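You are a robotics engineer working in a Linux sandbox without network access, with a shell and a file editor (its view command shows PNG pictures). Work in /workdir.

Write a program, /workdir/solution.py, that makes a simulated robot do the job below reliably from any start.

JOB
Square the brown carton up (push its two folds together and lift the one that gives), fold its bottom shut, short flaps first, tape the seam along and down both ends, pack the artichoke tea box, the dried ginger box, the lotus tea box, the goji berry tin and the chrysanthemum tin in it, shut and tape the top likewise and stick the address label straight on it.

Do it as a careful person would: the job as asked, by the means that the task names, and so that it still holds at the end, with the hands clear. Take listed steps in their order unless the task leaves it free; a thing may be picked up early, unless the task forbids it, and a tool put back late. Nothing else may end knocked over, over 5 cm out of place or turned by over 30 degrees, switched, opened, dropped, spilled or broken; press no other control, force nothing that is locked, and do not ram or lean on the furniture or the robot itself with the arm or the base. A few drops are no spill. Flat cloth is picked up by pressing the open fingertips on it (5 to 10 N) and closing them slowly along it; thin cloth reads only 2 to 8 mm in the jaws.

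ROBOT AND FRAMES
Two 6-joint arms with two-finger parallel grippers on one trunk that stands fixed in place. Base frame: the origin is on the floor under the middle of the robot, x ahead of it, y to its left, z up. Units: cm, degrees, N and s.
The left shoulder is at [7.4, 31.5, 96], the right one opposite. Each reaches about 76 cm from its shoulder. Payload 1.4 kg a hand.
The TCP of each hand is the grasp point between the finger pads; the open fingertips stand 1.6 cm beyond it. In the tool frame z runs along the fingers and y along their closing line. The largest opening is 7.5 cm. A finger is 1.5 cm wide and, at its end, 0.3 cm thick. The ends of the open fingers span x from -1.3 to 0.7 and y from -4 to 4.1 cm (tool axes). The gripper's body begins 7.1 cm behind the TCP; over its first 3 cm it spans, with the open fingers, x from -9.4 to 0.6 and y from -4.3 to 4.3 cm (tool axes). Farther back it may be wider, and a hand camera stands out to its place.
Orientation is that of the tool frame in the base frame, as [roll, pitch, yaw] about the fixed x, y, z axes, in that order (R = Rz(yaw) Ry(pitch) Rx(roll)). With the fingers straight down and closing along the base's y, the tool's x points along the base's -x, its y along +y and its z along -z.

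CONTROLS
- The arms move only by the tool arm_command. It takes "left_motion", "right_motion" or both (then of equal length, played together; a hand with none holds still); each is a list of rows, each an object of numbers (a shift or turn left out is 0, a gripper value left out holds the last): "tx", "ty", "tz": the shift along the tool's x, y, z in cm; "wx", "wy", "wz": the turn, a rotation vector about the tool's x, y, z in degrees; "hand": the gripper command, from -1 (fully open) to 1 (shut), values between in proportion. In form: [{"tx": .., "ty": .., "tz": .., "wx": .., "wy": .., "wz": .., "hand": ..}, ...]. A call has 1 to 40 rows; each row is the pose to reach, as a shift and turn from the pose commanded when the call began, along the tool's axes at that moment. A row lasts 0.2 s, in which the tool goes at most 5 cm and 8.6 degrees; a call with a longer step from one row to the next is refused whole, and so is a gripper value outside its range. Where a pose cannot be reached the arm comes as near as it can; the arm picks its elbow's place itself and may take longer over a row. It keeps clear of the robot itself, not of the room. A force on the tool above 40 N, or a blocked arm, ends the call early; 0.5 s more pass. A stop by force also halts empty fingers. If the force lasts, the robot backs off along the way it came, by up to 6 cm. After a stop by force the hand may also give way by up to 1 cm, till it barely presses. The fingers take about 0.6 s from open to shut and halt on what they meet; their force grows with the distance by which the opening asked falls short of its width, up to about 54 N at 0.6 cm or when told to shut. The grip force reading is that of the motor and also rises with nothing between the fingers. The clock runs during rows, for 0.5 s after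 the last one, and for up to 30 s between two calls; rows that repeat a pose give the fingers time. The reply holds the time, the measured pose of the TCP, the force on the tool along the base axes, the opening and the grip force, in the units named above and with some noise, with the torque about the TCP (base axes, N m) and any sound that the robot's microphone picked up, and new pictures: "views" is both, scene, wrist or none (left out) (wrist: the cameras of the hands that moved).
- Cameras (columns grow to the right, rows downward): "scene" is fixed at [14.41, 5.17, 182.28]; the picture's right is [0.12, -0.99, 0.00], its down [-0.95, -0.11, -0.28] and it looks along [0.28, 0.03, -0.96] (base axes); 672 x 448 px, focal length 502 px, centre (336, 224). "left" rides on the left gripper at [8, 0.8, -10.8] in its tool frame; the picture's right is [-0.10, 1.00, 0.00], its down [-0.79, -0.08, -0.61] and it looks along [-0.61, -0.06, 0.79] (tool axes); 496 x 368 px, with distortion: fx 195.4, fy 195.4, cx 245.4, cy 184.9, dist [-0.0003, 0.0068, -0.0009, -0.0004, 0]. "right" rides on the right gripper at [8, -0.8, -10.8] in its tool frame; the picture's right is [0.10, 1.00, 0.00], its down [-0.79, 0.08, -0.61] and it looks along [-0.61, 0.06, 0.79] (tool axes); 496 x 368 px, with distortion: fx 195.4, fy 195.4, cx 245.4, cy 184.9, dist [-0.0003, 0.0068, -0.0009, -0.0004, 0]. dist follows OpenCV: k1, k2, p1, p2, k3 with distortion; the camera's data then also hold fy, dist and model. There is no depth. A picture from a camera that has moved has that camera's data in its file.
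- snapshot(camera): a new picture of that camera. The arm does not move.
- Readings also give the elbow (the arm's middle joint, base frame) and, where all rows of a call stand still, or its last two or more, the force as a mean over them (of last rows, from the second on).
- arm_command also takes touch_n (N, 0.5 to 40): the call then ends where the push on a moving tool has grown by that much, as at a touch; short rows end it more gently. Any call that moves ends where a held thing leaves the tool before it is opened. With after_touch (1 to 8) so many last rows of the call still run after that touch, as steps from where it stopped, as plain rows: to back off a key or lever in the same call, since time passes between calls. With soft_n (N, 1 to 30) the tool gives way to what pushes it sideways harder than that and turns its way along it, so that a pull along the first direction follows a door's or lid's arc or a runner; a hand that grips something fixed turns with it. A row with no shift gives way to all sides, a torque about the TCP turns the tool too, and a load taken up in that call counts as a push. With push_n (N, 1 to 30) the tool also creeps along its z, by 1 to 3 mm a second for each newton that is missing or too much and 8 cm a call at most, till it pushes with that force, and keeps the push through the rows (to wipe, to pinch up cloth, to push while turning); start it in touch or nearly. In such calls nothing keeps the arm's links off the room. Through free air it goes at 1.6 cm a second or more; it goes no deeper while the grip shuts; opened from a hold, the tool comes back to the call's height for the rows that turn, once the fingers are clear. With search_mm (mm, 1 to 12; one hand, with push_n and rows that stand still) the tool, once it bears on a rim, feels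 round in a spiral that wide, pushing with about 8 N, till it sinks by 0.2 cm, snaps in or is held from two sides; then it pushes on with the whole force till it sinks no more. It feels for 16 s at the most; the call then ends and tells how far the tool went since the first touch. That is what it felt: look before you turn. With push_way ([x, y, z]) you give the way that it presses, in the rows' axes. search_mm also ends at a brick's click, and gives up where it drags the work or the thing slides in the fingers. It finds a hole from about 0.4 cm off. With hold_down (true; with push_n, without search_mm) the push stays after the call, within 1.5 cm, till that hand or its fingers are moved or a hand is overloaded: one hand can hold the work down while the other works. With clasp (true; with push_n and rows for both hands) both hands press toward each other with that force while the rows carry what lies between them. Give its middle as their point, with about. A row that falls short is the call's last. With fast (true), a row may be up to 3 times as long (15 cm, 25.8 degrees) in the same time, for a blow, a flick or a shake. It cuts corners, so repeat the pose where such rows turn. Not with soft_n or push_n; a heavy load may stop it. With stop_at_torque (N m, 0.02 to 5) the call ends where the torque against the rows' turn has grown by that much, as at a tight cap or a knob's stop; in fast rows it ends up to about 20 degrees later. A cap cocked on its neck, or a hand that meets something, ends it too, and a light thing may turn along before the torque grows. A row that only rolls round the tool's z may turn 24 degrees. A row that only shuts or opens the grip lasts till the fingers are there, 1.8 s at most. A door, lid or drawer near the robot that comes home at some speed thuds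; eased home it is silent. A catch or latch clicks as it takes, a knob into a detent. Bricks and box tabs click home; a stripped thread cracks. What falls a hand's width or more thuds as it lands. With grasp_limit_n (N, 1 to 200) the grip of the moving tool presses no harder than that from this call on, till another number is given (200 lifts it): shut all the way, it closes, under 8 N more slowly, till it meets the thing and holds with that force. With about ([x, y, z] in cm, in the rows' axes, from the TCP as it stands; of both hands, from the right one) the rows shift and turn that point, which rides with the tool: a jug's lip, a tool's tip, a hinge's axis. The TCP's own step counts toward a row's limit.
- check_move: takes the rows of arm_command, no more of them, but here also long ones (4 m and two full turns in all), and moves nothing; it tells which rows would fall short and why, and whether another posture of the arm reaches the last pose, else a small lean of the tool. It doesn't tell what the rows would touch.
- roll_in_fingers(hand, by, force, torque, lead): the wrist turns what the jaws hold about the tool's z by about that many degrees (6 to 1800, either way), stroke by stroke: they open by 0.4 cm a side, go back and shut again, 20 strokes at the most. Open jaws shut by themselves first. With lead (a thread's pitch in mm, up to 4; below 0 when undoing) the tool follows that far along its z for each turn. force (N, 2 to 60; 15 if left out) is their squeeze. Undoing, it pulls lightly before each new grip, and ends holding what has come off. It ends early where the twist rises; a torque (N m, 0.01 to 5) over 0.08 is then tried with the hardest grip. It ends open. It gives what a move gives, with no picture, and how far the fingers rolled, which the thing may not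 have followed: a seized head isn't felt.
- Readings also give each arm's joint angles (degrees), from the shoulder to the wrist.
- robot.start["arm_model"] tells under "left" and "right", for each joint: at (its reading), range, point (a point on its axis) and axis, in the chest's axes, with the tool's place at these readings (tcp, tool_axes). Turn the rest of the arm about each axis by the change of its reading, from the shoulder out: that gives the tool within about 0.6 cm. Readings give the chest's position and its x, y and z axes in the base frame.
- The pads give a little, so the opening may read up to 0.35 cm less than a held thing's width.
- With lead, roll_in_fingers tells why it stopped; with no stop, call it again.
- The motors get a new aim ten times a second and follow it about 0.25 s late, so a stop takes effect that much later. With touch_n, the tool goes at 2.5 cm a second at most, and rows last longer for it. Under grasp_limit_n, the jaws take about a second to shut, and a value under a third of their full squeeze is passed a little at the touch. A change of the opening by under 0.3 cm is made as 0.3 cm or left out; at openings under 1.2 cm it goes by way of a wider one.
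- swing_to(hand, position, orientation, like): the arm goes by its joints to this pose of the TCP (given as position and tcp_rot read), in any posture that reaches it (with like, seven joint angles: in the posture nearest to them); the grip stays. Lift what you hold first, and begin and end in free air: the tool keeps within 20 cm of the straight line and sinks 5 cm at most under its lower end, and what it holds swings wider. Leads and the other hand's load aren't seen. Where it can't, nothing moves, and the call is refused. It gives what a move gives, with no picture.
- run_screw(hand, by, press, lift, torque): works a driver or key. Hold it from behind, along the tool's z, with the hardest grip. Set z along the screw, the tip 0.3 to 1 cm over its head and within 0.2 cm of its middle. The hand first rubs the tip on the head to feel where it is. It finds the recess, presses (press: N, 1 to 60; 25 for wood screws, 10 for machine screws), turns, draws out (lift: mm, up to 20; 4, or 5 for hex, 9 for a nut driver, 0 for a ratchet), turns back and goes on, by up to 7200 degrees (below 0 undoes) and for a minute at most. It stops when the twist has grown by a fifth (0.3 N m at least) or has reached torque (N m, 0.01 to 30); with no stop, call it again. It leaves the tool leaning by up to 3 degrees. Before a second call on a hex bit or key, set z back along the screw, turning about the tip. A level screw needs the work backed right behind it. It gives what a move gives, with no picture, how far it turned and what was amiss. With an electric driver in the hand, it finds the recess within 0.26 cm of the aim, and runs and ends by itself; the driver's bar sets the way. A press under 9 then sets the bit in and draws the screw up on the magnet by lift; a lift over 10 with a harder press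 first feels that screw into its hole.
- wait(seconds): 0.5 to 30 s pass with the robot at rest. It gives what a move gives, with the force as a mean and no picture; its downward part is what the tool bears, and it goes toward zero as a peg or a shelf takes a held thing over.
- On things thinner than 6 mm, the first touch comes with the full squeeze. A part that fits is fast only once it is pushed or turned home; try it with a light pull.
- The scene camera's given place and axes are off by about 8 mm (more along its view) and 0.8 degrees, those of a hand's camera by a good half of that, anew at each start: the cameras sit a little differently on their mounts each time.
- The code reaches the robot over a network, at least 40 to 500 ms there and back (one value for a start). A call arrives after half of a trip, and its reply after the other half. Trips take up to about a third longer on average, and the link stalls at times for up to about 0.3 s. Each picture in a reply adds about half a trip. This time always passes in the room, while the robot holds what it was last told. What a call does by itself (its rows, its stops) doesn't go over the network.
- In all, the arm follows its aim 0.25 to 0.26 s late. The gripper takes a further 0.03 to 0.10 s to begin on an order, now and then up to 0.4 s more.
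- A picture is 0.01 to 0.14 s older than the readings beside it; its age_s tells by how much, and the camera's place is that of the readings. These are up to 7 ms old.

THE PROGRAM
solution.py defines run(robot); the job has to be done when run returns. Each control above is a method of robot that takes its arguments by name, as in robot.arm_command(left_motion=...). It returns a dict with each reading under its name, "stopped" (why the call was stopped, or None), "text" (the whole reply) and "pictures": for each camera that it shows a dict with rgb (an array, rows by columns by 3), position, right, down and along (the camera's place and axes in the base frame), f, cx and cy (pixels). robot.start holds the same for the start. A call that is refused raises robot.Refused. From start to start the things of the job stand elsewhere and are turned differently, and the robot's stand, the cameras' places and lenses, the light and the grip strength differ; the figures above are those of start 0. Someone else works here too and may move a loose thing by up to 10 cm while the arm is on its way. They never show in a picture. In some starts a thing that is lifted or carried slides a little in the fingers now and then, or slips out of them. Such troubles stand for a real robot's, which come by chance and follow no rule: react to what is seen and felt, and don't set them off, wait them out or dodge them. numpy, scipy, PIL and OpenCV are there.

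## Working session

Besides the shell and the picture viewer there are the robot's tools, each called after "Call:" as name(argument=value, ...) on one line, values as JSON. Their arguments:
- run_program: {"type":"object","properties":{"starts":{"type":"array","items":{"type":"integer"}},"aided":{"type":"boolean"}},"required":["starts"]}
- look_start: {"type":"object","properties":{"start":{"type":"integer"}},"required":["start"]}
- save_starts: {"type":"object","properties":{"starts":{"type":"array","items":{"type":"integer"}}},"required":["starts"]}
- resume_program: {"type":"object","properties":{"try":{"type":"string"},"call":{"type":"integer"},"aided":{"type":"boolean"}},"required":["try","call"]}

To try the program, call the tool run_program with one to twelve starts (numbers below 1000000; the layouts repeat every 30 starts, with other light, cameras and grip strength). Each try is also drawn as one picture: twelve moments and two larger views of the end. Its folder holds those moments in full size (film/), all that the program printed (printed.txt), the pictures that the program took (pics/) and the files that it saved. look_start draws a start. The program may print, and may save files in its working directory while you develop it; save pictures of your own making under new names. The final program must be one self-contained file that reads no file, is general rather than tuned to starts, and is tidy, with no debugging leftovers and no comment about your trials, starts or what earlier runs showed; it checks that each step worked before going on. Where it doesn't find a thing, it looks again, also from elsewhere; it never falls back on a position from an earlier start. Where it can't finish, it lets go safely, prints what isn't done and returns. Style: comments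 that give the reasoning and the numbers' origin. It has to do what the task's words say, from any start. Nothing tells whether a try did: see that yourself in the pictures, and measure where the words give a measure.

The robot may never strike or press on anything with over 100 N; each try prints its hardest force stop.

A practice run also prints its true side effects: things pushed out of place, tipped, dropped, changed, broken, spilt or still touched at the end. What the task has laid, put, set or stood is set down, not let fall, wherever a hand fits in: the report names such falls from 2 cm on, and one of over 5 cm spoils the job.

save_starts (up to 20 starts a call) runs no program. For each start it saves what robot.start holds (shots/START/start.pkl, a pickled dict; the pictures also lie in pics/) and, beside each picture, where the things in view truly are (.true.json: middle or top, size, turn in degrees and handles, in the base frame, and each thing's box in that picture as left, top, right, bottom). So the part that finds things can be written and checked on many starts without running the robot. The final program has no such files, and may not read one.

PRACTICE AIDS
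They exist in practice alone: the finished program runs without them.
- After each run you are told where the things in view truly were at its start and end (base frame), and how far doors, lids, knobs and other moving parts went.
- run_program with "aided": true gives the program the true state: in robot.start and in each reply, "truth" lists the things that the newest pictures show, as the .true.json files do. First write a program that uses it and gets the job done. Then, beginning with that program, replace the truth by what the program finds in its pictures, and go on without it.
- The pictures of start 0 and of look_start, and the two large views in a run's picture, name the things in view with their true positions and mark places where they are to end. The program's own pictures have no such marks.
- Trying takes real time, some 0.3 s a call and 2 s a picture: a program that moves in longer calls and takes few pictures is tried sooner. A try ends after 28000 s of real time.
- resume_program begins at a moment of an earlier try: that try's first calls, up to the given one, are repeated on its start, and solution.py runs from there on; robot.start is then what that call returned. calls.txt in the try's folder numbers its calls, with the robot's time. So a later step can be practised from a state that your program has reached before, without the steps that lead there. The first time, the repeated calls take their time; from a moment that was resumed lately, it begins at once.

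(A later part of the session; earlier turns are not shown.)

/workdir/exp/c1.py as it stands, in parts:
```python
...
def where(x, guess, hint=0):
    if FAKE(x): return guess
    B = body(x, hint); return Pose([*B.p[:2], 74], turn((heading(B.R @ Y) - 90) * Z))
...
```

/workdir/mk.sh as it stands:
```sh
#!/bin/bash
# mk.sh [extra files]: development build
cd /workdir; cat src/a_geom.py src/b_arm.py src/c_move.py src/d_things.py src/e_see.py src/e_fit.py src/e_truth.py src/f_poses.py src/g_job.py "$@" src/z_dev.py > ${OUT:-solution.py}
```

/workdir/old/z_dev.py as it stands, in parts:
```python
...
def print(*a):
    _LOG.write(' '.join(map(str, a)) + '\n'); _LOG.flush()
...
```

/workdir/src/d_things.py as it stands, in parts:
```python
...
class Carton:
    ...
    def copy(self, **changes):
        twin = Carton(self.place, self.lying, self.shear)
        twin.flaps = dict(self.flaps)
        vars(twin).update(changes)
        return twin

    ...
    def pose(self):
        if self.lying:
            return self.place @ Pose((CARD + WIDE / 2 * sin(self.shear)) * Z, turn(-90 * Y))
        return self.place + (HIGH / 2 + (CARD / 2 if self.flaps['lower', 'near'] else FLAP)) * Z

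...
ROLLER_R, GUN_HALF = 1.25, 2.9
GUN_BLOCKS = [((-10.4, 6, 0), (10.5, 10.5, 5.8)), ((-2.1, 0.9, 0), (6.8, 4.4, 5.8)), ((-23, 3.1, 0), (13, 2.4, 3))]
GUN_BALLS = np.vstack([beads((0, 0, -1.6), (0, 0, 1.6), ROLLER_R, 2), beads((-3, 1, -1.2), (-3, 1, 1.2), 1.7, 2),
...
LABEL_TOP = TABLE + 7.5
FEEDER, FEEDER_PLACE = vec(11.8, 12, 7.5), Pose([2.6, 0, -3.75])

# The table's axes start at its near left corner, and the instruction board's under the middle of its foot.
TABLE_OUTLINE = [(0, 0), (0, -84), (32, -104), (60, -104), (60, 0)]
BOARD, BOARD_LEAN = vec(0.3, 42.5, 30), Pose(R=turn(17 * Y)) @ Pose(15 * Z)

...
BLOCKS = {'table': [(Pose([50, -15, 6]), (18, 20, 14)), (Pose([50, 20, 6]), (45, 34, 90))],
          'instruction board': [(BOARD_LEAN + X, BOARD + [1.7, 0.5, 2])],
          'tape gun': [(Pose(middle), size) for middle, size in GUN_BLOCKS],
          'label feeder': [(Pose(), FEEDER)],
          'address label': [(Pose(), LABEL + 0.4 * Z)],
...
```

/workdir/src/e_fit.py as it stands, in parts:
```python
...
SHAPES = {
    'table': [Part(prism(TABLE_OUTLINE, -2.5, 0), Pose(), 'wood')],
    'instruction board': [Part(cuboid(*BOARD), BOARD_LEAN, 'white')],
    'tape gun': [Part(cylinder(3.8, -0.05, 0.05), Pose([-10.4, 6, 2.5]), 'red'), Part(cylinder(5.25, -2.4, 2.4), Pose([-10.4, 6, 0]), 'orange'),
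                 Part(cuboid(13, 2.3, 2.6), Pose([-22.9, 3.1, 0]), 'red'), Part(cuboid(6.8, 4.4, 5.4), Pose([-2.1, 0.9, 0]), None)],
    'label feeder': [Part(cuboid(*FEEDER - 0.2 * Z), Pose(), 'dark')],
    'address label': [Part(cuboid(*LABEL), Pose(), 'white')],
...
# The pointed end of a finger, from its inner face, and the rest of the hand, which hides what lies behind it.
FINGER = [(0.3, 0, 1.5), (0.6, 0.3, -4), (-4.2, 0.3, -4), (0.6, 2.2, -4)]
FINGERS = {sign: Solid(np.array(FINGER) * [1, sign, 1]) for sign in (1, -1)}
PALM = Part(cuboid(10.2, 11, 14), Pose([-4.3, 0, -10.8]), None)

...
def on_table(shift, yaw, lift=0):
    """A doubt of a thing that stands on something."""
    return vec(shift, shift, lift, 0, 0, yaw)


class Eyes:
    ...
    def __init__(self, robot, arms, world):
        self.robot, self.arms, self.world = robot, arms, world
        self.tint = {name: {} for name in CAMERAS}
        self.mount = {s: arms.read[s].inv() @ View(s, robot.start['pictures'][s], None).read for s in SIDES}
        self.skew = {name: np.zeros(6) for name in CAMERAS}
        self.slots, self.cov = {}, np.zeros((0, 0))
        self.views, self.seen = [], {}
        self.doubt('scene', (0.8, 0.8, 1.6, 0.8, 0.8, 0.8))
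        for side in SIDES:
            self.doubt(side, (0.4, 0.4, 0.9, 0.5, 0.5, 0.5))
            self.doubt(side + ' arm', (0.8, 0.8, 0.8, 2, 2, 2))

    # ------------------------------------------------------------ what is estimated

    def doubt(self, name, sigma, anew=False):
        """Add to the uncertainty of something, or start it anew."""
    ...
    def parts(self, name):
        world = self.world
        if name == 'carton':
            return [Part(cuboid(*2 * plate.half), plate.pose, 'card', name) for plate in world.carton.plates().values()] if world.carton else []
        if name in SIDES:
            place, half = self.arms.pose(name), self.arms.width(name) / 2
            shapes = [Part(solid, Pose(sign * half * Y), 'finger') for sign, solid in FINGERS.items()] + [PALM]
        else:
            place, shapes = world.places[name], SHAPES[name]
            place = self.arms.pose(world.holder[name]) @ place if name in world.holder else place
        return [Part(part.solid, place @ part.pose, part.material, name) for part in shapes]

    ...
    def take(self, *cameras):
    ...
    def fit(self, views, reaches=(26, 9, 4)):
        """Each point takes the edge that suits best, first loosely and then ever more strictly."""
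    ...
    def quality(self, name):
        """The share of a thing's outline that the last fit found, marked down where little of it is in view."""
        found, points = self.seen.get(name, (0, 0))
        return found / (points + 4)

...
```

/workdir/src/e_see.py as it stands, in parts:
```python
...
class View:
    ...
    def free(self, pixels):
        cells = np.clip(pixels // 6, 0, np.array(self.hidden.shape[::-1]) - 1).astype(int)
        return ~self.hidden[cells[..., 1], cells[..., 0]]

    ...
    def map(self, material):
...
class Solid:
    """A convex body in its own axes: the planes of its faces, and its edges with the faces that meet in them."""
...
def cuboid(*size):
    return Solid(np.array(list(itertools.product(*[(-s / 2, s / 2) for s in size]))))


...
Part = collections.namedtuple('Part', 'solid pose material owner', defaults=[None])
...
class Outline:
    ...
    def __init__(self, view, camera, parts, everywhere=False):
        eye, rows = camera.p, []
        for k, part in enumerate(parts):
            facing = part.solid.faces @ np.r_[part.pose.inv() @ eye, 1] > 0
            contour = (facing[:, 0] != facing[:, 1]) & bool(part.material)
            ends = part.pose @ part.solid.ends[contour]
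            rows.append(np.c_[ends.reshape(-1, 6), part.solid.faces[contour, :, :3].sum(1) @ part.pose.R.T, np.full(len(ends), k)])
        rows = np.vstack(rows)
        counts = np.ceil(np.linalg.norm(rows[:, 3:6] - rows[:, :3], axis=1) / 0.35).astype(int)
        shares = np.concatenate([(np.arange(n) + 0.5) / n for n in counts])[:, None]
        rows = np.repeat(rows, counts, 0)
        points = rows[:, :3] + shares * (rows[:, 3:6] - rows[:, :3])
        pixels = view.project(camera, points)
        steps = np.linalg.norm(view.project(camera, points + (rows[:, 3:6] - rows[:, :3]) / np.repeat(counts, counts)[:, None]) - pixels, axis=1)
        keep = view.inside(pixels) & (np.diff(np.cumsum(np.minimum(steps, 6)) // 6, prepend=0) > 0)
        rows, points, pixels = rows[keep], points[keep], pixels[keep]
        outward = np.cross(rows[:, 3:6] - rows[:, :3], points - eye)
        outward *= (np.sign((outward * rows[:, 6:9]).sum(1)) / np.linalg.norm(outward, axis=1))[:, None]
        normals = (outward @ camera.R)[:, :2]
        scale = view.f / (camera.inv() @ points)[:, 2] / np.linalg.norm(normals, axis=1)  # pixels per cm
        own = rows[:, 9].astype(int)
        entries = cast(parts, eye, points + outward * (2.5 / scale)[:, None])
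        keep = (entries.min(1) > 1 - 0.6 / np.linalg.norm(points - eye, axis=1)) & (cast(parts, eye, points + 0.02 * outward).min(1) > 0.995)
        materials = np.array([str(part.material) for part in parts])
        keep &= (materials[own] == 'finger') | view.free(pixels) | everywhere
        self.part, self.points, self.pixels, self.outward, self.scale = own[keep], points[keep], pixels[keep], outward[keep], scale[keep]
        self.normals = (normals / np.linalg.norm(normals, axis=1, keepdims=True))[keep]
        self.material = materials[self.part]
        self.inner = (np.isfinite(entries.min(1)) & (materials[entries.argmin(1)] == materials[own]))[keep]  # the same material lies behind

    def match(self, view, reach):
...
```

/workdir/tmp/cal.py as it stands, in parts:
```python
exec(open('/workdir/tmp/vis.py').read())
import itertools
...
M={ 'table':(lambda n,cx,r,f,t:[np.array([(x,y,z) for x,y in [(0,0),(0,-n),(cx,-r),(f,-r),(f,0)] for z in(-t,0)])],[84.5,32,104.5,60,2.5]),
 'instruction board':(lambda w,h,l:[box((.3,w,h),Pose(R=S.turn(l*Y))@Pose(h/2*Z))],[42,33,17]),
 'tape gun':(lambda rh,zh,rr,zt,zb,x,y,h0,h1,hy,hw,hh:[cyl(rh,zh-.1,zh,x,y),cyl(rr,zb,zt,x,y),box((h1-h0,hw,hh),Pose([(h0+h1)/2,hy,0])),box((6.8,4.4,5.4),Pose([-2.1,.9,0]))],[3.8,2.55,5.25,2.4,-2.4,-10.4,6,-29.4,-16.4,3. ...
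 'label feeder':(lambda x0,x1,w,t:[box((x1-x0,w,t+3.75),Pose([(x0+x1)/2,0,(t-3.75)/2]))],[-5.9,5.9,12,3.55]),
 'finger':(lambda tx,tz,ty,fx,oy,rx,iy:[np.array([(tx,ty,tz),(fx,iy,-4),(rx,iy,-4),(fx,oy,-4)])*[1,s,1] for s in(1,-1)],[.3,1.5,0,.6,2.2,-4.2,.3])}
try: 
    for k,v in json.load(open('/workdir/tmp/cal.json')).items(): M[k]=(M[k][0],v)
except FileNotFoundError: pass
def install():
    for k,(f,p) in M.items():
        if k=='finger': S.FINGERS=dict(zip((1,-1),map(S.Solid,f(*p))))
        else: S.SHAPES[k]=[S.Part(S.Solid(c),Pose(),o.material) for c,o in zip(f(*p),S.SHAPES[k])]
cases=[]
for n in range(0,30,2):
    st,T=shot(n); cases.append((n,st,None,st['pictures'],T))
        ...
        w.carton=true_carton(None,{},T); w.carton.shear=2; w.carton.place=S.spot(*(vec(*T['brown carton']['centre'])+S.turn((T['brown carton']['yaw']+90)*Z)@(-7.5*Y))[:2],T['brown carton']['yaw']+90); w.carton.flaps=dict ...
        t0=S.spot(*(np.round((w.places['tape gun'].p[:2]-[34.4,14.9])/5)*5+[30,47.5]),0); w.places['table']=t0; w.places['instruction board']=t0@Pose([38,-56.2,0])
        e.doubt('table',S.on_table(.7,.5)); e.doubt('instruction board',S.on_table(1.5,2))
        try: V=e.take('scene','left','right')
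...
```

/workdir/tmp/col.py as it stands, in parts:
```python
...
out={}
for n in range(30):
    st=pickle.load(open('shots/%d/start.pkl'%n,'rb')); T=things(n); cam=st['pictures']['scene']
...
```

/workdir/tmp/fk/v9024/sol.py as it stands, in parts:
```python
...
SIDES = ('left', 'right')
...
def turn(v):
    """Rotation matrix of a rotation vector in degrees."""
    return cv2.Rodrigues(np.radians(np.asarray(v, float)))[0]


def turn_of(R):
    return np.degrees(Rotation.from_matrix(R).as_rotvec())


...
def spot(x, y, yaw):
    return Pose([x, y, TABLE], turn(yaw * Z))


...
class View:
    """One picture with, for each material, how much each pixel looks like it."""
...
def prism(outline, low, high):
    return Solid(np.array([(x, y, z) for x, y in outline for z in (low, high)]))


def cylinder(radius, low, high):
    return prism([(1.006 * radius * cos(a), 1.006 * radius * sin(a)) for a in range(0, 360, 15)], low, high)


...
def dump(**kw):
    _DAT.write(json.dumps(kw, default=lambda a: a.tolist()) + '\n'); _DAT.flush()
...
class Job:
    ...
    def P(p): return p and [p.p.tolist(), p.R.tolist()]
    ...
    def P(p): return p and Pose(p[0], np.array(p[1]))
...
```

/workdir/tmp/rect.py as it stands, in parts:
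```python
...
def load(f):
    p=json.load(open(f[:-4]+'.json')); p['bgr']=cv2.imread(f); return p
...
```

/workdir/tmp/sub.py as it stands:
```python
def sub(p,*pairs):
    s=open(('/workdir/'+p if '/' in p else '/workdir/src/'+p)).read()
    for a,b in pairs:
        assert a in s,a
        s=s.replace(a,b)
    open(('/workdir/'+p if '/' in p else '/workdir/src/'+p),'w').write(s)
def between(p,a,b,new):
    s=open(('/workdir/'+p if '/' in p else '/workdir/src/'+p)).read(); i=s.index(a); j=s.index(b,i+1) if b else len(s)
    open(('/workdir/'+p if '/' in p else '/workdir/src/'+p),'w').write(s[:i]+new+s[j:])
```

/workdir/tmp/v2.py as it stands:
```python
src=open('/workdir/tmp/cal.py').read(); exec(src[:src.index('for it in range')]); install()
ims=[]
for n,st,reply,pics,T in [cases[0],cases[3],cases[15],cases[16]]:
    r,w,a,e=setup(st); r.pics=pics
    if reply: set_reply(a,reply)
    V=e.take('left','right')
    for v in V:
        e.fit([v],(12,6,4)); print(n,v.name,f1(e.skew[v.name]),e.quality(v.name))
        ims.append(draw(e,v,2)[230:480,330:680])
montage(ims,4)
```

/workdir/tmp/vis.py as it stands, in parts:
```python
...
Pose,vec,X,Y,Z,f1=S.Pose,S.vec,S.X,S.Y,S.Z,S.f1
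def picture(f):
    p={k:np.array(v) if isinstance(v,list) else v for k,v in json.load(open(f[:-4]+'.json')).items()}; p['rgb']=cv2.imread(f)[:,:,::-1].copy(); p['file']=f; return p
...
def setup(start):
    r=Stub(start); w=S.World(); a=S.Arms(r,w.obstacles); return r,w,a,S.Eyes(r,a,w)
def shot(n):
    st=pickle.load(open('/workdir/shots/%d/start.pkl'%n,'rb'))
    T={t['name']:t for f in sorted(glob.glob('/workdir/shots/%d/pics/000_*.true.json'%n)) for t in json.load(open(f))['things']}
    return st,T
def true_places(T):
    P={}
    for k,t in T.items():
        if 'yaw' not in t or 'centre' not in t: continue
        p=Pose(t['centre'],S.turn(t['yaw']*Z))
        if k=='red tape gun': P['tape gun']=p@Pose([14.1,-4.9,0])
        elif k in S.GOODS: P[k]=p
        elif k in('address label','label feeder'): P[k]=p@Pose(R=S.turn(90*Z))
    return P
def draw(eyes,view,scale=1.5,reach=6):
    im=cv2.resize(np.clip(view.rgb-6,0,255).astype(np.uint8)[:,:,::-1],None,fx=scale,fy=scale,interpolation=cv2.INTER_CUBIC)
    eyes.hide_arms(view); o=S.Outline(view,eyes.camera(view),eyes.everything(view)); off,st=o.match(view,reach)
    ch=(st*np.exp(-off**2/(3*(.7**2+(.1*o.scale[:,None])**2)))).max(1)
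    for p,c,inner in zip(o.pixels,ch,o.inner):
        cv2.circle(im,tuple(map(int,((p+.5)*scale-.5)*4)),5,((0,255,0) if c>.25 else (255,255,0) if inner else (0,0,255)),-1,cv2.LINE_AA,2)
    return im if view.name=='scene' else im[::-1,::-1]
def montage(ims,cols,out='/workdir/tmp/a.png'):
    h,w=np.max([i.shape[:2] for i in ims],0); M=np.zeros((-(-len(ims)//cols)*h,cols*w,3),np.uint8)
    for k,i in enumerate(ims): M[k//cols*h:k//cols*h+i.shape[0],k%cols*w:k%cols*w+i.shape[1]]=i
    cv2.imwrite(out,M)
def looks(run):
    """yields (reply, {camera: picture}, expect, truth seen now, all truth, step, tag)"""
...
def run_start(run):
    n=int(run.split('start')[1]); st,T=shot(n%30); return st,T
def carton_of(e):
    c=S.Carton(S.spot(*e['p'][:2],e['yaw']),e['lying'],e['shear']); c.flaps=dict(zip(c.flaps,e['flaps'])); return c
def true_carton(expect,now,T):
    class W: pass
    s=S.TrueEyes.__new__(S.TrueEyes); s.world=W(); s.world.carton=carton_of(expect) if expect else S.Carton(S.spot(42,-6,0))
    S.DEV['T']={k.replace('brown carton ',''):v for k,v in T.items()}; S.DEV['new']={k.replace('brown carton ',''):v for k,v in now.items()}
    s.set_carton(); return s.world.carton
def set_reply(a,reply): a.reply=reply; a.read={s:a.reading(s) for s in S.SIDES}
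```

View /workdir/tmp/a.png

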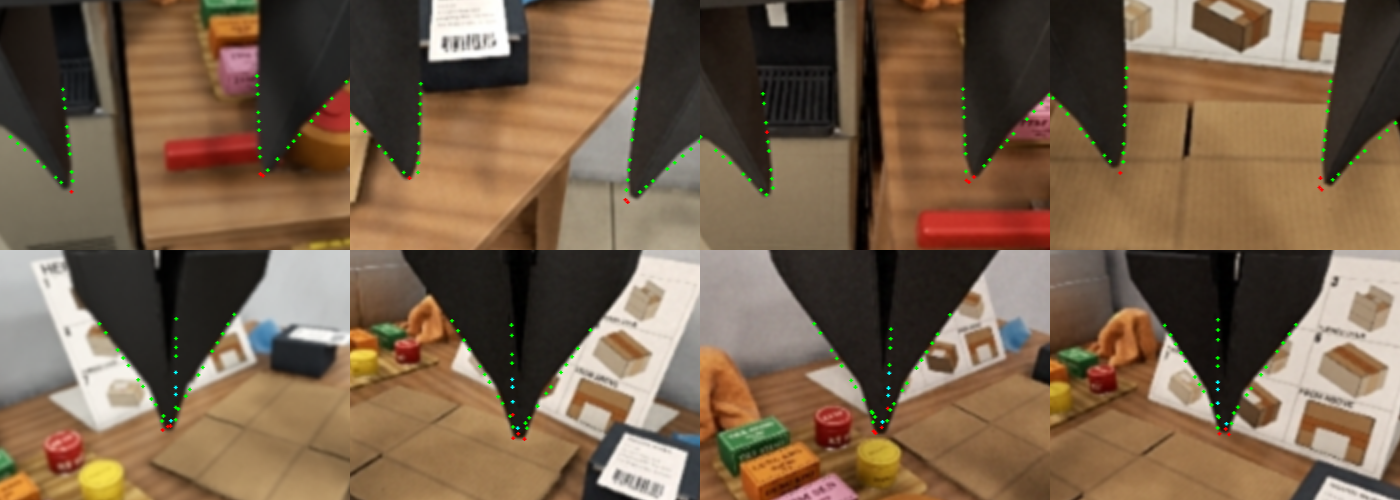

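```bash
cd /workdir && python3 - <<'E'
import sys,json; sys.path.insert(0,'/workdir/tmp')
from sub import *
sub('tmp/cal.py',(" 'finger':(lambda tx,tz,ty,fx,oy,rx,iy:[np.array([(tx,ty,tz),(fx,iy,-4),(rx,iy,-4),(fx,oy,-4)])*[1,s,1] for s in(1,-1)],[.3,1.5,0,.6,2.2,-4.2,.3])}",
" 'finger':(lambda z,f0,r0,o0,r1,o1,r2,o2:[np.array([p for zz,f,r,o in pair for p in((f,0,zz),(r,0,zz),(f,o,zz))])*[1,s,1] for s in(1,-1) for pair in(((z,f0,r0,o0),(-.7,.6,r1,o1)),((-.7,.6,r1,o1),(-3.2,.6,r2,o2)))],[1.55,.4,-.4,.15,-2,.7,-4,1.7])}"),
("S.FINGERS=dict(zip((1,-1),map(S.Solid,f(*p))))","S.FINGERS=list(zip((1,1,-1,-1),map(S.Solid,f(*p))))"),
("t0@Pose([38,-56.2,0])","t0@Pose([37.8,-55,0])"),("e.doubt('instruction board',S.on_table(1.5,2))","e.doubt('instruction board',S.on_table(1.5,4))"),("for n in range(0,30,2)","for n in range(30)"),
("t0=S.spot(*(np.round((w.places['tape gun'].p[:2]-[34.4,14.9])/5)*5+[30,47.5]),0)","t0=S.spot(*(np.round((w.places['tape gun'].p[:2]-[34.4,14.9])/5)*5+[29.9,47.5]),0)"))
sub('e_fit.py',("for sign, solid in FINGERS.items()]","for sign, solid in FINGERS]"),
("FINGER = [(0.3, 0, 1.5), (0.6, 0.3, -4), (-4.2, 0.3, -4), (0.6, 2.2, -4)]\nFINGERS = {sign: Solid(np.array(FINGER) * [1, sign, 1]) for sign in (1, -1)}\nPALM = Part(cuboid(10.2, 11, 14), Pose([-4.3, 0, -10.8]), None)",
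"""FINGER = [(1.55, 0.4, -0.4, 0.15), (-0.7, 0.6, -2, 0.7), (-3.2, 0.6, -4, 1.7)]  # sections: z, x of the front and the rear, thickness
FINGERS = [(sign, Solid(np.array([corner for z, front, rear, thick in piece for corner in ((front, 0, z), (rear, 0, z), (front, sign * thick, z))])))
           for sign in (1, -1) for piece in zip(FINGER, FINGER[1:])]
PALM = Part(cuboid(10.2, 11.5, 14), Pose([-4.3, 0, -10.1]), None)"""))
sub('e_see.py',("        keep &= (materials[own] == 'finger') | view.free(pixels) | everywhere\n","        inner = np.isfinite(entries.min(1)) & (materials[entries.argmin(1)] == materials[own])  # the same material lies behind\n        keep &= np.where(materials[own] == 'finger', ~inner, view.free(pixels) | everywhere)\n"),
("        self.material = materials[self.part]\n        self.inner = (np.isfinite(entries.min(1)) & (materials[entries.argmin(1)] == materials[own]))[keep]  # the same material lies behind\n","        self.material, self.inner = materials[self.part], inner[keep]\n"))
c=json.load(open('/workdir/tmp/cal.json')); del c['finger']; c['instruction board']=[42.1,30.4,28.5]; json.dump(c,open('/workdir/tmp/cal.json','w'))
E
time python3 tmp/cal.py 4 2>&1 | tail -14; python3 tmp/v2.py
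```

```text
2 table 6787 [ 84.35  32.37 105.26  59.78   2.94] rms 0.49
2 instruction board 2521 [42.21 30.34 29.13] rms 0.31
2 tape gun 2762 [  3.8    2.43   5.34   2.55  -2.38 -10.54   5.85 -29.44 -16.55   3.09   1.94   2.87] rms 0.51
2 label feeder 1022 [-5.02  5.7  11.85  3.55] rms 0.33
2 finger 1346 [ 1.39  0.7  -0.46  0.27 -2.22  0.67 -4.    1.64] rms 0.28
 rel [ -0.01  -0.02  -0.06  37.87 -55.17  -0.01   0.    -0.11  -0.08  -0.11   0.01   0.01   0.11   0.06  -0.33  -0.24   0.07  -0.05] 
 sd  [0.1  0.07 0.09 0.83 1.28 2.72 0.29 0.34 0.55 0.3  0.23 0.24 0.24 0.21 0.7  0.3  0.19 0.21]
3 table 6785 [ 84.37  32.35 105.26  59.76   2.94] rms 0.47
3 instruction board 2541 [42.2  30.35 29.15] rms 0.29
3 tape gun 3032 [  3.81   2.43   5.35   2.5   -2.37 -10.55   5.85 -29.45 -16.54   3.09   1.95   2.86] rms 0.46
3 label feeder 1030 [-5.02  5.7  11.85  3.53] rms 0.34
3 finger 1360 [ 1.39  0.71 -0.46  0.26 -2.24  0.67 -4.    1.64] rms 0.28
 rel [ -0.01  -0.01  -0.07  37.85 -55.14  -0.05  -0.    -0.11  -0.08  -0.13   0.02  -0.01   0.1    0.05  -0.32  -0.24   0.06  -0.04] 
 sd  [0.11 0.07 0.09 0.82 1.27 2.72 0.29 0.33 0.57 0.31 0.24 0.25 0.24 0.21 0.7  0.28 0.18 0.21]
0 left (0.0 0.0 -0.8 -0.0 -0.0 -0.1) 0.7313007543757494
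0 right (-0.0 0.2 0.7 -0.1 -0.0 -0.0) 0.8171857236055546
3 left (0.7 -0.2 -0.0 0.0 0.3 -0.0) 0.6502518549395495
3 right (-0.3 0.0 0.2 -0.0 -0.1 -0.0) 0.7894450727122504
15 left (0.2 0.2 0.2 -0.1 0.1 -0.1) 0.7821722677929631
15 right (0.4 0.4 0.4 -0.1 0.2 -0.1) 0.6943731488397368
16 left (-0.3 -0.4 -0.1 0.1 -0.1 0.1) 0.6825750269339903
16 right (0.1 0.6 0.3 -0.2 0.1 0.1) 0.80845502745978
real	2m10.431s
user	2m8.028s
sys	0m2.076s
```

View /workdir/tmp/a.png

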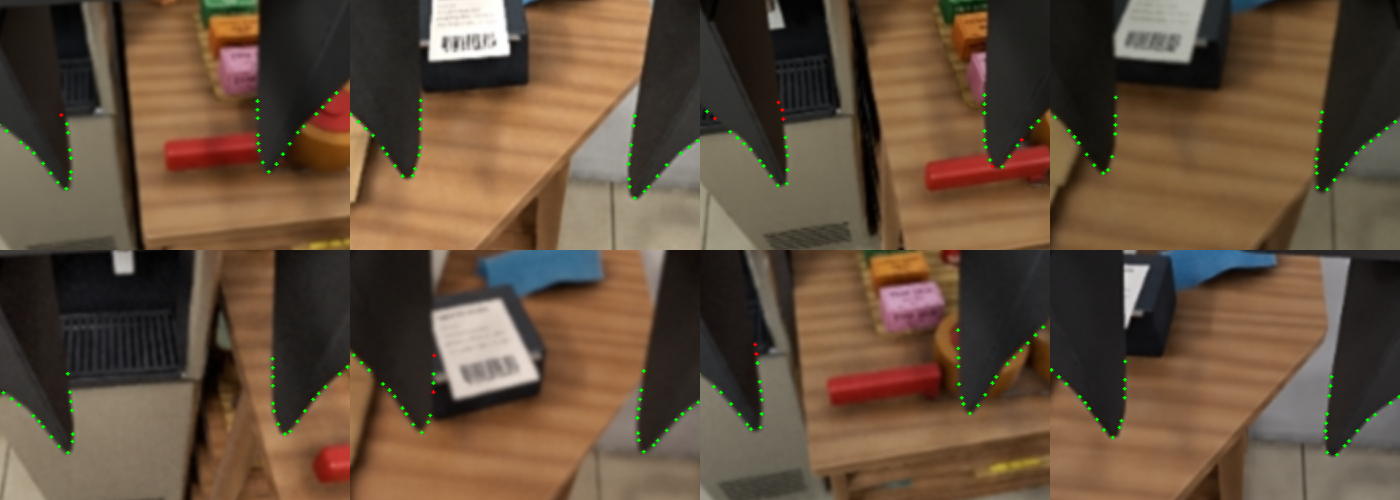

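```bash
cd /workdir && python3 - <<'E'
import sys,json; sys.path.insert(0,'/workdir/tmp')
from sub import *
sub('d_things.py',("TABLE_OUTLINE = [(0, 0), (0, -84), (32, -104), (60, -104), (60, 0)]","TABLE_OUTLINE = [(0, 0), (0, -84.4), (32.3, -105.2), (59.8, -105.2), (59.8, 0)]"),
("vec(0.3, 42.5, 30), Pose(R=turn(17 * Y)) @ Pose(15 * Z)","vec(0.3, 42.2, 30.4), Pose(R=turn(29 * Y)) @ Pose(15.2 * Z)"),
("FEEDER, FEEDER_PLACE = vec(11.8, 12, 7.5), Pose([2.6, 0, -3.75])","FEEDER, FEEDER_PLACE = vec(10.7, 11.9, 7.3), Pose([2.95, 0, -3.85])"),
("'label feeder': [(Pose(), FEEDER)]","'label feeder': [(Pose(-0.4 * X), FEEDER + [1, 0, 0.4])]"),
("(BOARD_LEAN + X, BOARD + [1.7, 0.5, 2])","(BOARD_LEAN, BOARD + 1)"),
("((-10.4, 6, 0), (10.5, 10.5, 5.8))","((-10.5, 5.9, 0), (10.6, 10.6, 5.8))"))
sub('e_fit.py',("prism(TABLE_OUTLINE, -2.5, 0)","prism(TABLE_OUTLINE, -2.9, 0)"),
("[Part(cylinder(3.8, -0.05, 0.05), Pose([-10.4, 6, 2.5]), 'red'), Part(cylinder(5.25, -2.4, 2.4), Pose([-10.4, 6, 0]), 'orange'),\n                 Part(cuboid(13, 2.3, 2.6), Pose([-22.9, 3.1, 0]), 'red')",
 "[Part(cylinder(3.8, -0.05, 0.05), Pose([-10.55, 5.85, 2.45]), 'red'), Part(cylinder(5.33, -2.4, 2.4), Pose([-10.55, 5.85, 0]), 'orange'),\n                 Part(cuboid(12.9, 2, 2.85), Pose([-23, 3.1, 0]), 'red')"),
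("cuboid(*FEEDER - 0.2 * Z)","cuboid(*FEEDER)"),
("[(1.55, 0.4, -0.4, 0.15), (-0.7, 0.6, -2, 0.7), (-3.2, 0.6, -4, 1.7)]","[(1.55, 0.6, -0.55, 0.26), (-0.7, 0.6, -2.25, 0.67), (-3.2, 0.6, -4, 1.64)]"),
("""            self.doubt(side + ' arm', (0.8, 0.8, 0.8, 2, 2, 2))
""","""            self.doubt(side + ' arm', (0.8, 0.8, 0.8, 2, 2, 2))
        # The fingers start wide open, which tells how far away the camera sits.
        self.fit([View(s, robot.start['pictures'][s], dict(white=np.zeros(2))) for s in SIDES], (14, 6, 4))
"""))
sub('tmp/vis.py',("elif k in('address label','label feeder'): P[k]=p@Pose(R=S.turn(90*Z))","elif k=='address label': P[k]=p@Pose(R=S.turn(90*Z)); P['label feeder']=P[k]@S.FEEDER_PLACE"),
("    n=int(run.split('start')[1]); st,T=shot(n%30); return st,T","    n=int(run.split('start')[1]); st,T=shot(n%30)\n    st['pictures']={c:picture('/workdir/runs/%s/pics/000_%s.png'%(run,c)) for c in S.CAMERAS}; return st,T"))
E
cat > tmp/v3.py <<'E'
exec(open('/workdir/tmp/vis.py').read())
out=[]
for run in sys.argv[2:]:
    st,T0=run_start(run); r,w,a,e=setup(st)
    for k,(reply,pics,expect,now,T,step,tag) in enumerate(looks(run)):
        if tag=='film' or 'brown carton' not in now: continue
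        set_reply(a,reply); r.pics={c:picture(f) for c,f in pics.items()}
        try: w.carton=true_carton(expect,now,T)
        except S.Trouble: break
        w.places.update(true_places(T))
        if 'tape gun' in w.places and (w.places['tape gun'].p[2]>77.5 or 'red tape gun' not in now and step==4): del w.places['tape gun']
        if 'table' not in w.places:
            t0=S.spot(*(np.round((w.places['tape gun'].p[:2]-[34.4,14.9])/5)*5+[29.9,47.5]),0); w.places['table']=t0; w.places['instruction board']=t0@Pose([37.8,-55.1,0]); e.doubt('instruction board',S.on_table(1.5,4))
        e.doubt('carton',np.r_[S.on_table(.15,.6),1,2,2,2,2],anew=True)
        for s in S.SIDES: e.doubt(s+' arm',(1,1,1,2.5,2.5,2.5),anew=True)
        V=e.take(*pics); 
        for v in V: e.fit([v]) if v.name=='scene' else None
        for v in V:
            if v.name=='scene': continue
            e.fit([v]); s=v.name; sl=e.slots[s+' arm']; q=np.array(reply[s+'_joint angles'])[S.JOINTS]
            d=a.pose(s); tip=d@S.TIP-a.read[s]@S.TIP
            out.append(dict(run=run,k=k,s=s,step=step,tag=tag,q=q,fault=a.fault[s].copy(),cov=e.cov[np.ix_(sl,sl)],tip=tip,rot=S.turn_of(d.R@a.read[s].R.T),qc=e.quality('carton'),n=sum(x[0] for o,x in e.seen.items() if o!=s),gun='tape gun' not in w.places,file=pics[s],skew=e.skew[s]))
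pickle.dump(out,open(sys.argv[1],'wb'))
E
(python3 tmp/v3.py /workdir/tmp/e1.pk 026_start0 026_start17 026_start18 026_start2 025_start7 027_start1 &  python3 tmp/v3.py /workdir/tmp/e2.pk 026_start21 026_start29 027_start7 027_start24 027_start17 025_start21; wait); python3 - <<'E'
import pickle,numpy as np
O=pickle.load(open('/workdir/tmp/e1.pk','rb'))
f=lambda v,k='%5.1f':' '.join(k%x for x in v)
for s in('left','right'):
  for o in O:
    if o['run']=='026_start17' and o['s']==s: print(s[0],o['step'],o['file'][-13:-9],'q',f(o['q'],'%4.0f'),'| e',f(o['fault']),'| sd',f(np.sqrt(np.diag(o['cov'])),'%.1f'),'| tip',f(o['tip']),'rot',f(o['rot']),'Q%.2f n%.0f'%(o['qc'],o['n']),'G'*o['gun'])
E
```

```text
l 0 /003 q  -22  -18  110   75   70  -54 | e  -0.7   1.5   0.0   1.5  -3.3   0.8 | sd 0.5 0.5 0.5 0.5 0.5 0.7 | tip  -0.3  -1.0  -0.4 rot  -4.3   1.8   0.7 Q0.44 n204 
l 1 /007 q   28   39   87   38   82   33 | e  -2.0   1.5  -0.4   1.4  -1.7  -0.5 | sd 0.2 0.4 0.6 0.7 0.4 0.5 | tip  -0.1   1.2  -0.9 rot  -0.3   2.8   1.1 Q0.33 n64 
l 1 /014 q   30   38   91   45   77   26 | e  -2.0   1.5  -2.5   4.1  -1.1  -0.6 | sd 0.2 0.4 0.5 0.6 0.4 0.4 | tip   0.1   1.2   0.2 rot   0.6   3.1   1.3 Q0.29 n106 
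l 1 /018 q   30   38   89   45   77   28 | e  -2.0   1.6  -2.9   4.6  -1.1  -0.6 | sd 0.2 0.3 0.5 0.6 0.4 0.4 | tip   0.2   1.2   0.3 rot   0.6   3.2   1.4 Q0.30 n113 
l 1 /025 q   30   40   87   47   76   26 | e  -2.0   1.6  -3.0   4.6  -1.2  -0.7 | sd 0.2 0.3 0.5 0.6 0.4 0.4 | tip   0.1   1.2   0.3 rot   0.5   3.3   1.2 Q0.29 n105 
l 1 /029 q   23   26  114   26   73   22 | e  -2.2   1.7  -2.7   4.5  -1.7  -1.0 | sd 0.2 0.3 0.4 0.5 0.4 0.4 | tip   0.0   1.0   0.1 rot  -0.1   3.5   0.9 Q0.29 n109 
l 1 /040 q   26   26  112   28   73   25 | e  -2.4   1.7  -2.7   4.5  -1.7  -1.1 | sd 0.2 0.3 0.4 0.5 0.4 0.4 | tip   0.1   1.2   0.1 rot   0.1   3.6   1.0 Q0.30 n115 
l 1 /044 q   33   37   90   44   77   32 | e  -2.1   1.5  -2.8   4.8  -1.0  -0.6 | sd 0.2 0.3 0.5 0.5 0.3 0.4 | tip   0.2   1.3   0.3 rot   0.9   3.3   1.4 Q0.31 n102 
l 1 /051 q   27   42   82   48   76   18 | e  -1.8   1.6  -3.0   4.5  -1.4  -0.5 | sd 0.1 0.3 0.5 0.5 0.3 0.4 | tip   0.0   1.0   0.3 rot   0.1   3.2   1.1 Q0.34 n105 
l 1 /055 q   28   42   82   49   76   19 | e  -2.1   1.6  -3.0   4.6  -1.3  -0.6 | sd 0.1 0.3 0.5 0.5 0.3 0.4 | tip   0.2   1.2   0.3 rot   0.2   3.2   1.4 Q0.36 n109 
l 1 /062 q   28   41   84   47   76   19 | e  -1.9   1.7  -3.2   4.5  -1.5  -0.7 | sd 0.1 0.3 0.5 0.5 0.3 0.4 | tip   0.1   1.0   0.3 rot   0.1   3.3   1.1 Q0.38 n111 
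l 1 /066 q   20   31  106   31   72   14 | e  -2.2   1.8  -3.1   5.0  -2.0  -1.0 | sd 0.1 0.3 0.4 0.5 0.3 0.4 | tip  -0.0   1.0   0.3 rot  -0.6   3.7   1.0 Q0.25 n109 
l 1 /089 q  -23  -18  110   74   69  -55 | e  -1.2   2.3  -1.3   2.6  -3.8  -0.0 | sd 0.4 0.4 0.5 0.4 0.3 0.6 | tip  -0.2  -0.9  -0.1 rot  -4.9   1.9   0.3 Q0.24 n177 
l 2 /094 q  -23  -18  111   74   69  -55 | e  -1.1   2.1  -0.9   2.4  -3.8   0.1 | sd 0.4 0.4 0.5 0.4 0.3 0.6 | tip  -0.2  -0.9  -0.2 rot  -4.9   1.8   0.5 Q0.27 n172 
l 2 /106 q  -23  -18  111   74   69  -55 | e  -0.8   2.0  -1.3   2.7  -3.7   0.6 | sd 0.5 0.4 0.4 0.4 0.3 0.6 | tip  -0.2  -1.1   0.0 rot  -4.9   1.9   0.6 Q0.15 n170 
l 3 /110 q   12   32   66   58   59  -16 | e  -2.4   2.0  -2.1   3.4  -3.4  -0.3 | sd 0.2 0.3 0.6 0.5 0.3 0.5 | tip  -0.2   1.0  -0.2 rot  -2.5   3.6   0.9 Q0.20 n79 
l 3 /120 q   20   24   68   58   73   -9 | e  -2.8   2.2  -1.8   3.1  -3.2  -1.5 | sd 0.3 0.4 0.6 0.5 0.4 0.4 | tip   0.1   1.5  -0.9 rot  -1.0   3.5   0.1 Q0.03 n51 
l 3 /124 q   31   25   74   48   68   11 | e  -3.3   1.4  -1.5   4.4  -3.9  -2.6 | sd 0.2 0.4 0.7 0.6 0.4 0.4 | tip   0.1   2.0  -0.5 rot  -0.2   3.8  -0.7 Q0.20 n65 
l 3 /147 q   55   26   84   28  113   20 | e  -2.4   0.8  -0.4   3.1  -3.0  -2.4 | sd 0.2 0.4 0.7 0.7 0.4 0.4 | tip   0.5   1.8  -1.4 rot   3.1   3.3  -1.2 Q0.09 n40 
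l 4 /152 q  -15   11  127   45   80   75 | e  -1.1   2.0  -2.3   2.9  -2.3  -0.1 | sd 0.5 0.3 0.4 0.5 0.5 0.6 | tip   0.0  -0.2   0.3 rot  -3.0   2.0   1.2 Q0.00 n170 
l 4 /159 q   68   19   75    9  132   21 | e  -1.2   1.7  -2.5   1.8  -1.9  -0.5 | sd 1.0 0.9 0.9 1.7 2.4 0.8 | tip   0.9  -0.3  -0.3 rot   1.2   0.6  -0.7 Q0.00 n7 G
l 4 /185 q   24    6  141  -52   78   56 | e  -1.5   1.7  -2.4   2.1  -0.9  -0.5 | sd 0.8 0.9 0.9 1.5 1.4 0.5 | tip   1.3   0.5  -0.5 rot   0.9   1.0   0.5 Q0.00 n16 G
r 0 004_ q  -22  -18  111   73   70  -54 | e  -1.7   0.0  -0.2   0.6  -2.0   1.5 | sd 0.5 0.5 0.5 0.6 0.5 0.7 | tip  -0.2   0.1   0.2 rot   2.5   0.0  -2.6 Q0.32 n206 
r 1 008_ q    6   37   90   48   73  -14 | e  -1.0  -0.2  -0.1   0.8  -1.1   2.1 | sd 0.2 0.4 0.5 0.6 0.4 0.5 | tip  -0.2  -0.3   0.3 rot   1.2   1.3  -2.9 Q0.29 n178 
r 1 015_ q    7   27  108   47   75   -8 | e  -1.1  -0.0  -0.6   0.9  -0.9   2.2 | sd 0.2 0.4 0.4 0.6 0.4 0.5 | tip   0.1  -0.1   0.4 rot   0.7   1.0  -3.2 Q0.32 n128 
r 1 019_ q    8   28  104   49   75  -10 | e  -1.0  -0.1  -0.5   0.9  -0.9   2.3 | sd 0.2 0.4 0.4 0.5 0.4 0.5 | tip   0.0  -0.1   0.4 rot   0.7   1.0  -3.2 Q0.36 n142 
r 1 026_ q    8   27  106   49   75   -8 | e  -1.1  -0.1  -0.5   0.9  -1.0   2.2 | sd 0.2 0.3 0.4 0.5 0.3 0.5 | tip   0.1  -0.1   0.4 rot   0.8   1.0  -3.2 Q0.33 n143 
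r 1 030_ q  -16   14  132   26   65   -7 | e  -1.4   0.3  -0.8   1.2  -1.6   1.7 | sd 0.3 0.4 0.4 0.6 0.4 0.5 | tip   0.1  -0.1   0.4 rot   2.1   0.9  -2.7 Q0.21 n112 
r 1 041_ q  -12    9  132   30   65   -3 | e  -1.2   0.2  -0.9   1.5  -1.5   1.7 | sd 0.2 0.4 0.4 0.6 0.3 0.5 | tip   0.0   0.0   0.5 rot   2.0   1.2  -2.5 Q0.25 n107 
r 1 045_ q    5   27  106   50   75  -13 | e  -1.2   0.0  -0.6   0.9  -1.0   2.0 | sd 0.2 0.3 0.4 0.5 0.3 0.4 | tip   0.1  -0.1   0.4 rot   0.9   0.9  -3.2 Q0.31 n134 
r 1 052_ q    9   23  113   41   75    1 | e  -1.1   0.1  -0.8   1.3  -1.0   2.1 | sd 0.2 0.3 0.4 0.5 0.3 0.4 | tip   0.0  -0.1   0.4 rot   0.9   1.4  -3.1 Q0.31 n125 
r 1 056_ q    8   23  113   43   75   -0 | e  -0.9   0.2  -0.8   1.3  -1.0   2.2 | sd 0.2 0.3 0.4 0.5 0.3 0.4 | tip   0.0   0.0   0.4 rot   0.9   1.4  -2.9 Q0.34 n130 
r 1 063_ q    9   24  112   41   75    0 | e  -1.0   0.1  -0.8   1.3  -0.9   2.1 | sd 0.2 0.3 0.4 0.5 0.3 0.4 | tip  -0.0  -0.1   0.4 rot   0.9   1.4  -3.1 Q0.36 n130 
r 1 067_ q  -15    9  138   22   66    0 | e  -1.4   0.1  -0.7   1.3  -1.6   1.6 | sd 0.2 0.4 0.3 0.6 0.3 0.4 | tip   0.0  -0.0   0.4 rot   2.2   0.9  -2.5 Q0.21 n110 
r 1 090_ q   -2   15  100   49   70   16 | e  -0.8   0.2  -0.9   1.6  -1.2   2.1 | sd 0.2 0.3 0.4 0.5 0.3 0.4 | tip  -0.1  -0.0   0.5 rot   1.8   1.6  -2.4 Q0.28 n146 
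r 2 095_ q   72   -6  152  -19  135  -45 | e  -0.3   0.3   0.2   0.6  -0.7   1.8 | sd 0.3 0.5 0.5 0.8 0.5 0.5 | tip  -0.1  -0.2  -0.6 rot   0.6   1.4  -0.5 Q0.34 n67 
r 2 107_ q   30   32   54   64   82  -18 | e  -1.1  -0.1  -0.1   1.6  -1.1   1.1 | sd 0.3 0.5 0.8 0.6 0.5 0.5 | tip  -0.3  -0.8  -0.1 rot   0.6   2.2  -1.5 Q0.11 n40 
r 3 111_ q   34  -17  124   33   79  -13 | e  -1.0  -1.3   0.2   2.1  -0.9   2.2 | sd 0.3 0.4 0.4 0.5 0.4 0.4 | tip  -0.8  -0.6   0.1 rot   0.9   2.4  -2.1 Q0.06 n59 
r 3 121_ q   38    3   95   55   85  -10 | e  -0.1  -0.9   1.2   0.8  -0.2   3.0 | sd 0.3 0.4 0.6 0.5 0.4 0.4 | tip  -0.8  -0.4  -0.2 rot   0.4   1.9  -2.6 Q0.04 n67 
r 3 125_ q   47  -22  123   27   83   -6 | e  -0.4  -0.6   0.5   1.2  -0.7   1.9 | sd 0.3 0.3 0.3 0.4 0.4 0.4 | tip  -0.6  -0.4  -0.4 rot   0.3   2.3  -1.0 Q0.13 n65 
r 3 148_ q   13  -33  146   21   48  -29 | e  -1.8  -0.4  -0.2   2.1  -1.9   0.9 | sd 0.5 0.6 0.4 0.8 0.5 0.6 | tip  -0.5  -0.4   0.1 rot   1.3   2.4  -0.9 Q0.06 n31 
r 4 160_ q   13  -32  146   22   48  -29 | e  -2.5  -0.5  -0.3   2.8  -2.5   0.0 | sd 0.5 0.5 0.4 0.7 0.5 0.6 | tip  -0.5  -0.6   0.2 rot   1.4   2.2  -0.8 Q0.11 n29 G
r 4 186_ q  -18    9  106   89   39 -108 | e  -3.2  -0.9   0.1   2.5  -1.4  -0.3 | sd 0.6 0.6 0.6 0.9 0.9 1.5 | tip  -0.4  -0.8   0.9 rot   1.8   0.8  -3.6 Q0.03 n13 G
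```

```bash
cd /workdir && cat > tmp/v4.py <<'E'
exec(open('/workdir/tmp/vis.py').read())
run=sys.argv[1]; want=sys.argv[2:]; st,T0=run_start(run); r,w,a,e=setup(st); ims=[]; maps=[]
for k,(reply,pics,expect,now,T,step,tag) in enumerate(looks(run)):
    hit=[c for c,f in pics.items() if os.path.basename(f)[:3] in want]
    if tag=='film' or 'brown carton' not in now or not(hit or k%3==0): continue
    set_reply(a,reply); r.pics={c:picture(f) for c,f in pics.items()}
    w.carton=true_carton(expect,now,T); w.places.update(true_places(T))
    if 'tape gun' in w.places and (w.places['tape gun'].p[2]>77.5): del w.places['tape gun']
    if 'table' not in w.places:
        t0=S.spot(*(np.round((w.places['tape gun'].p[:2]-[34.4,14.9])/5)*5+[29.9,47.5]),0); w.places['table']=t0; w.places['instruction board']=t0@Pose([37.8,-55.1,0]); e.doubt('instruction board',S.on_table(1.5,4))
    e.doubt('carton',np.r_[S.on_table(.15,.6),1,2,2,2,2],anew=True)
    for s in S.SIDES: e.doubt(s+' arm',[.3]*6)
    V=e.take(*pics); e.fit(V)
    for v in V:
        if v.name in hit:
            fl=(lambda i:i) if v.name=='scene' else (lambda i:i[::-1,::-1])
            ims.append(draw(e,v,1)[:368,:496]); maps.append(fl(np.dstack([v.map('white'),v.map('card'),v.map('wood')])*255).astype(np.uint8)[:368,:496])
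    if len(ims)==len(want): break
montage([x for k in range(0,len(ims),3) for x in ims[k:k+3]+maps[k:k+3]],3)
E
python3 tmp/v4.py 026_start17 109 110 111 146 147 148
```

```text
(no output)
```

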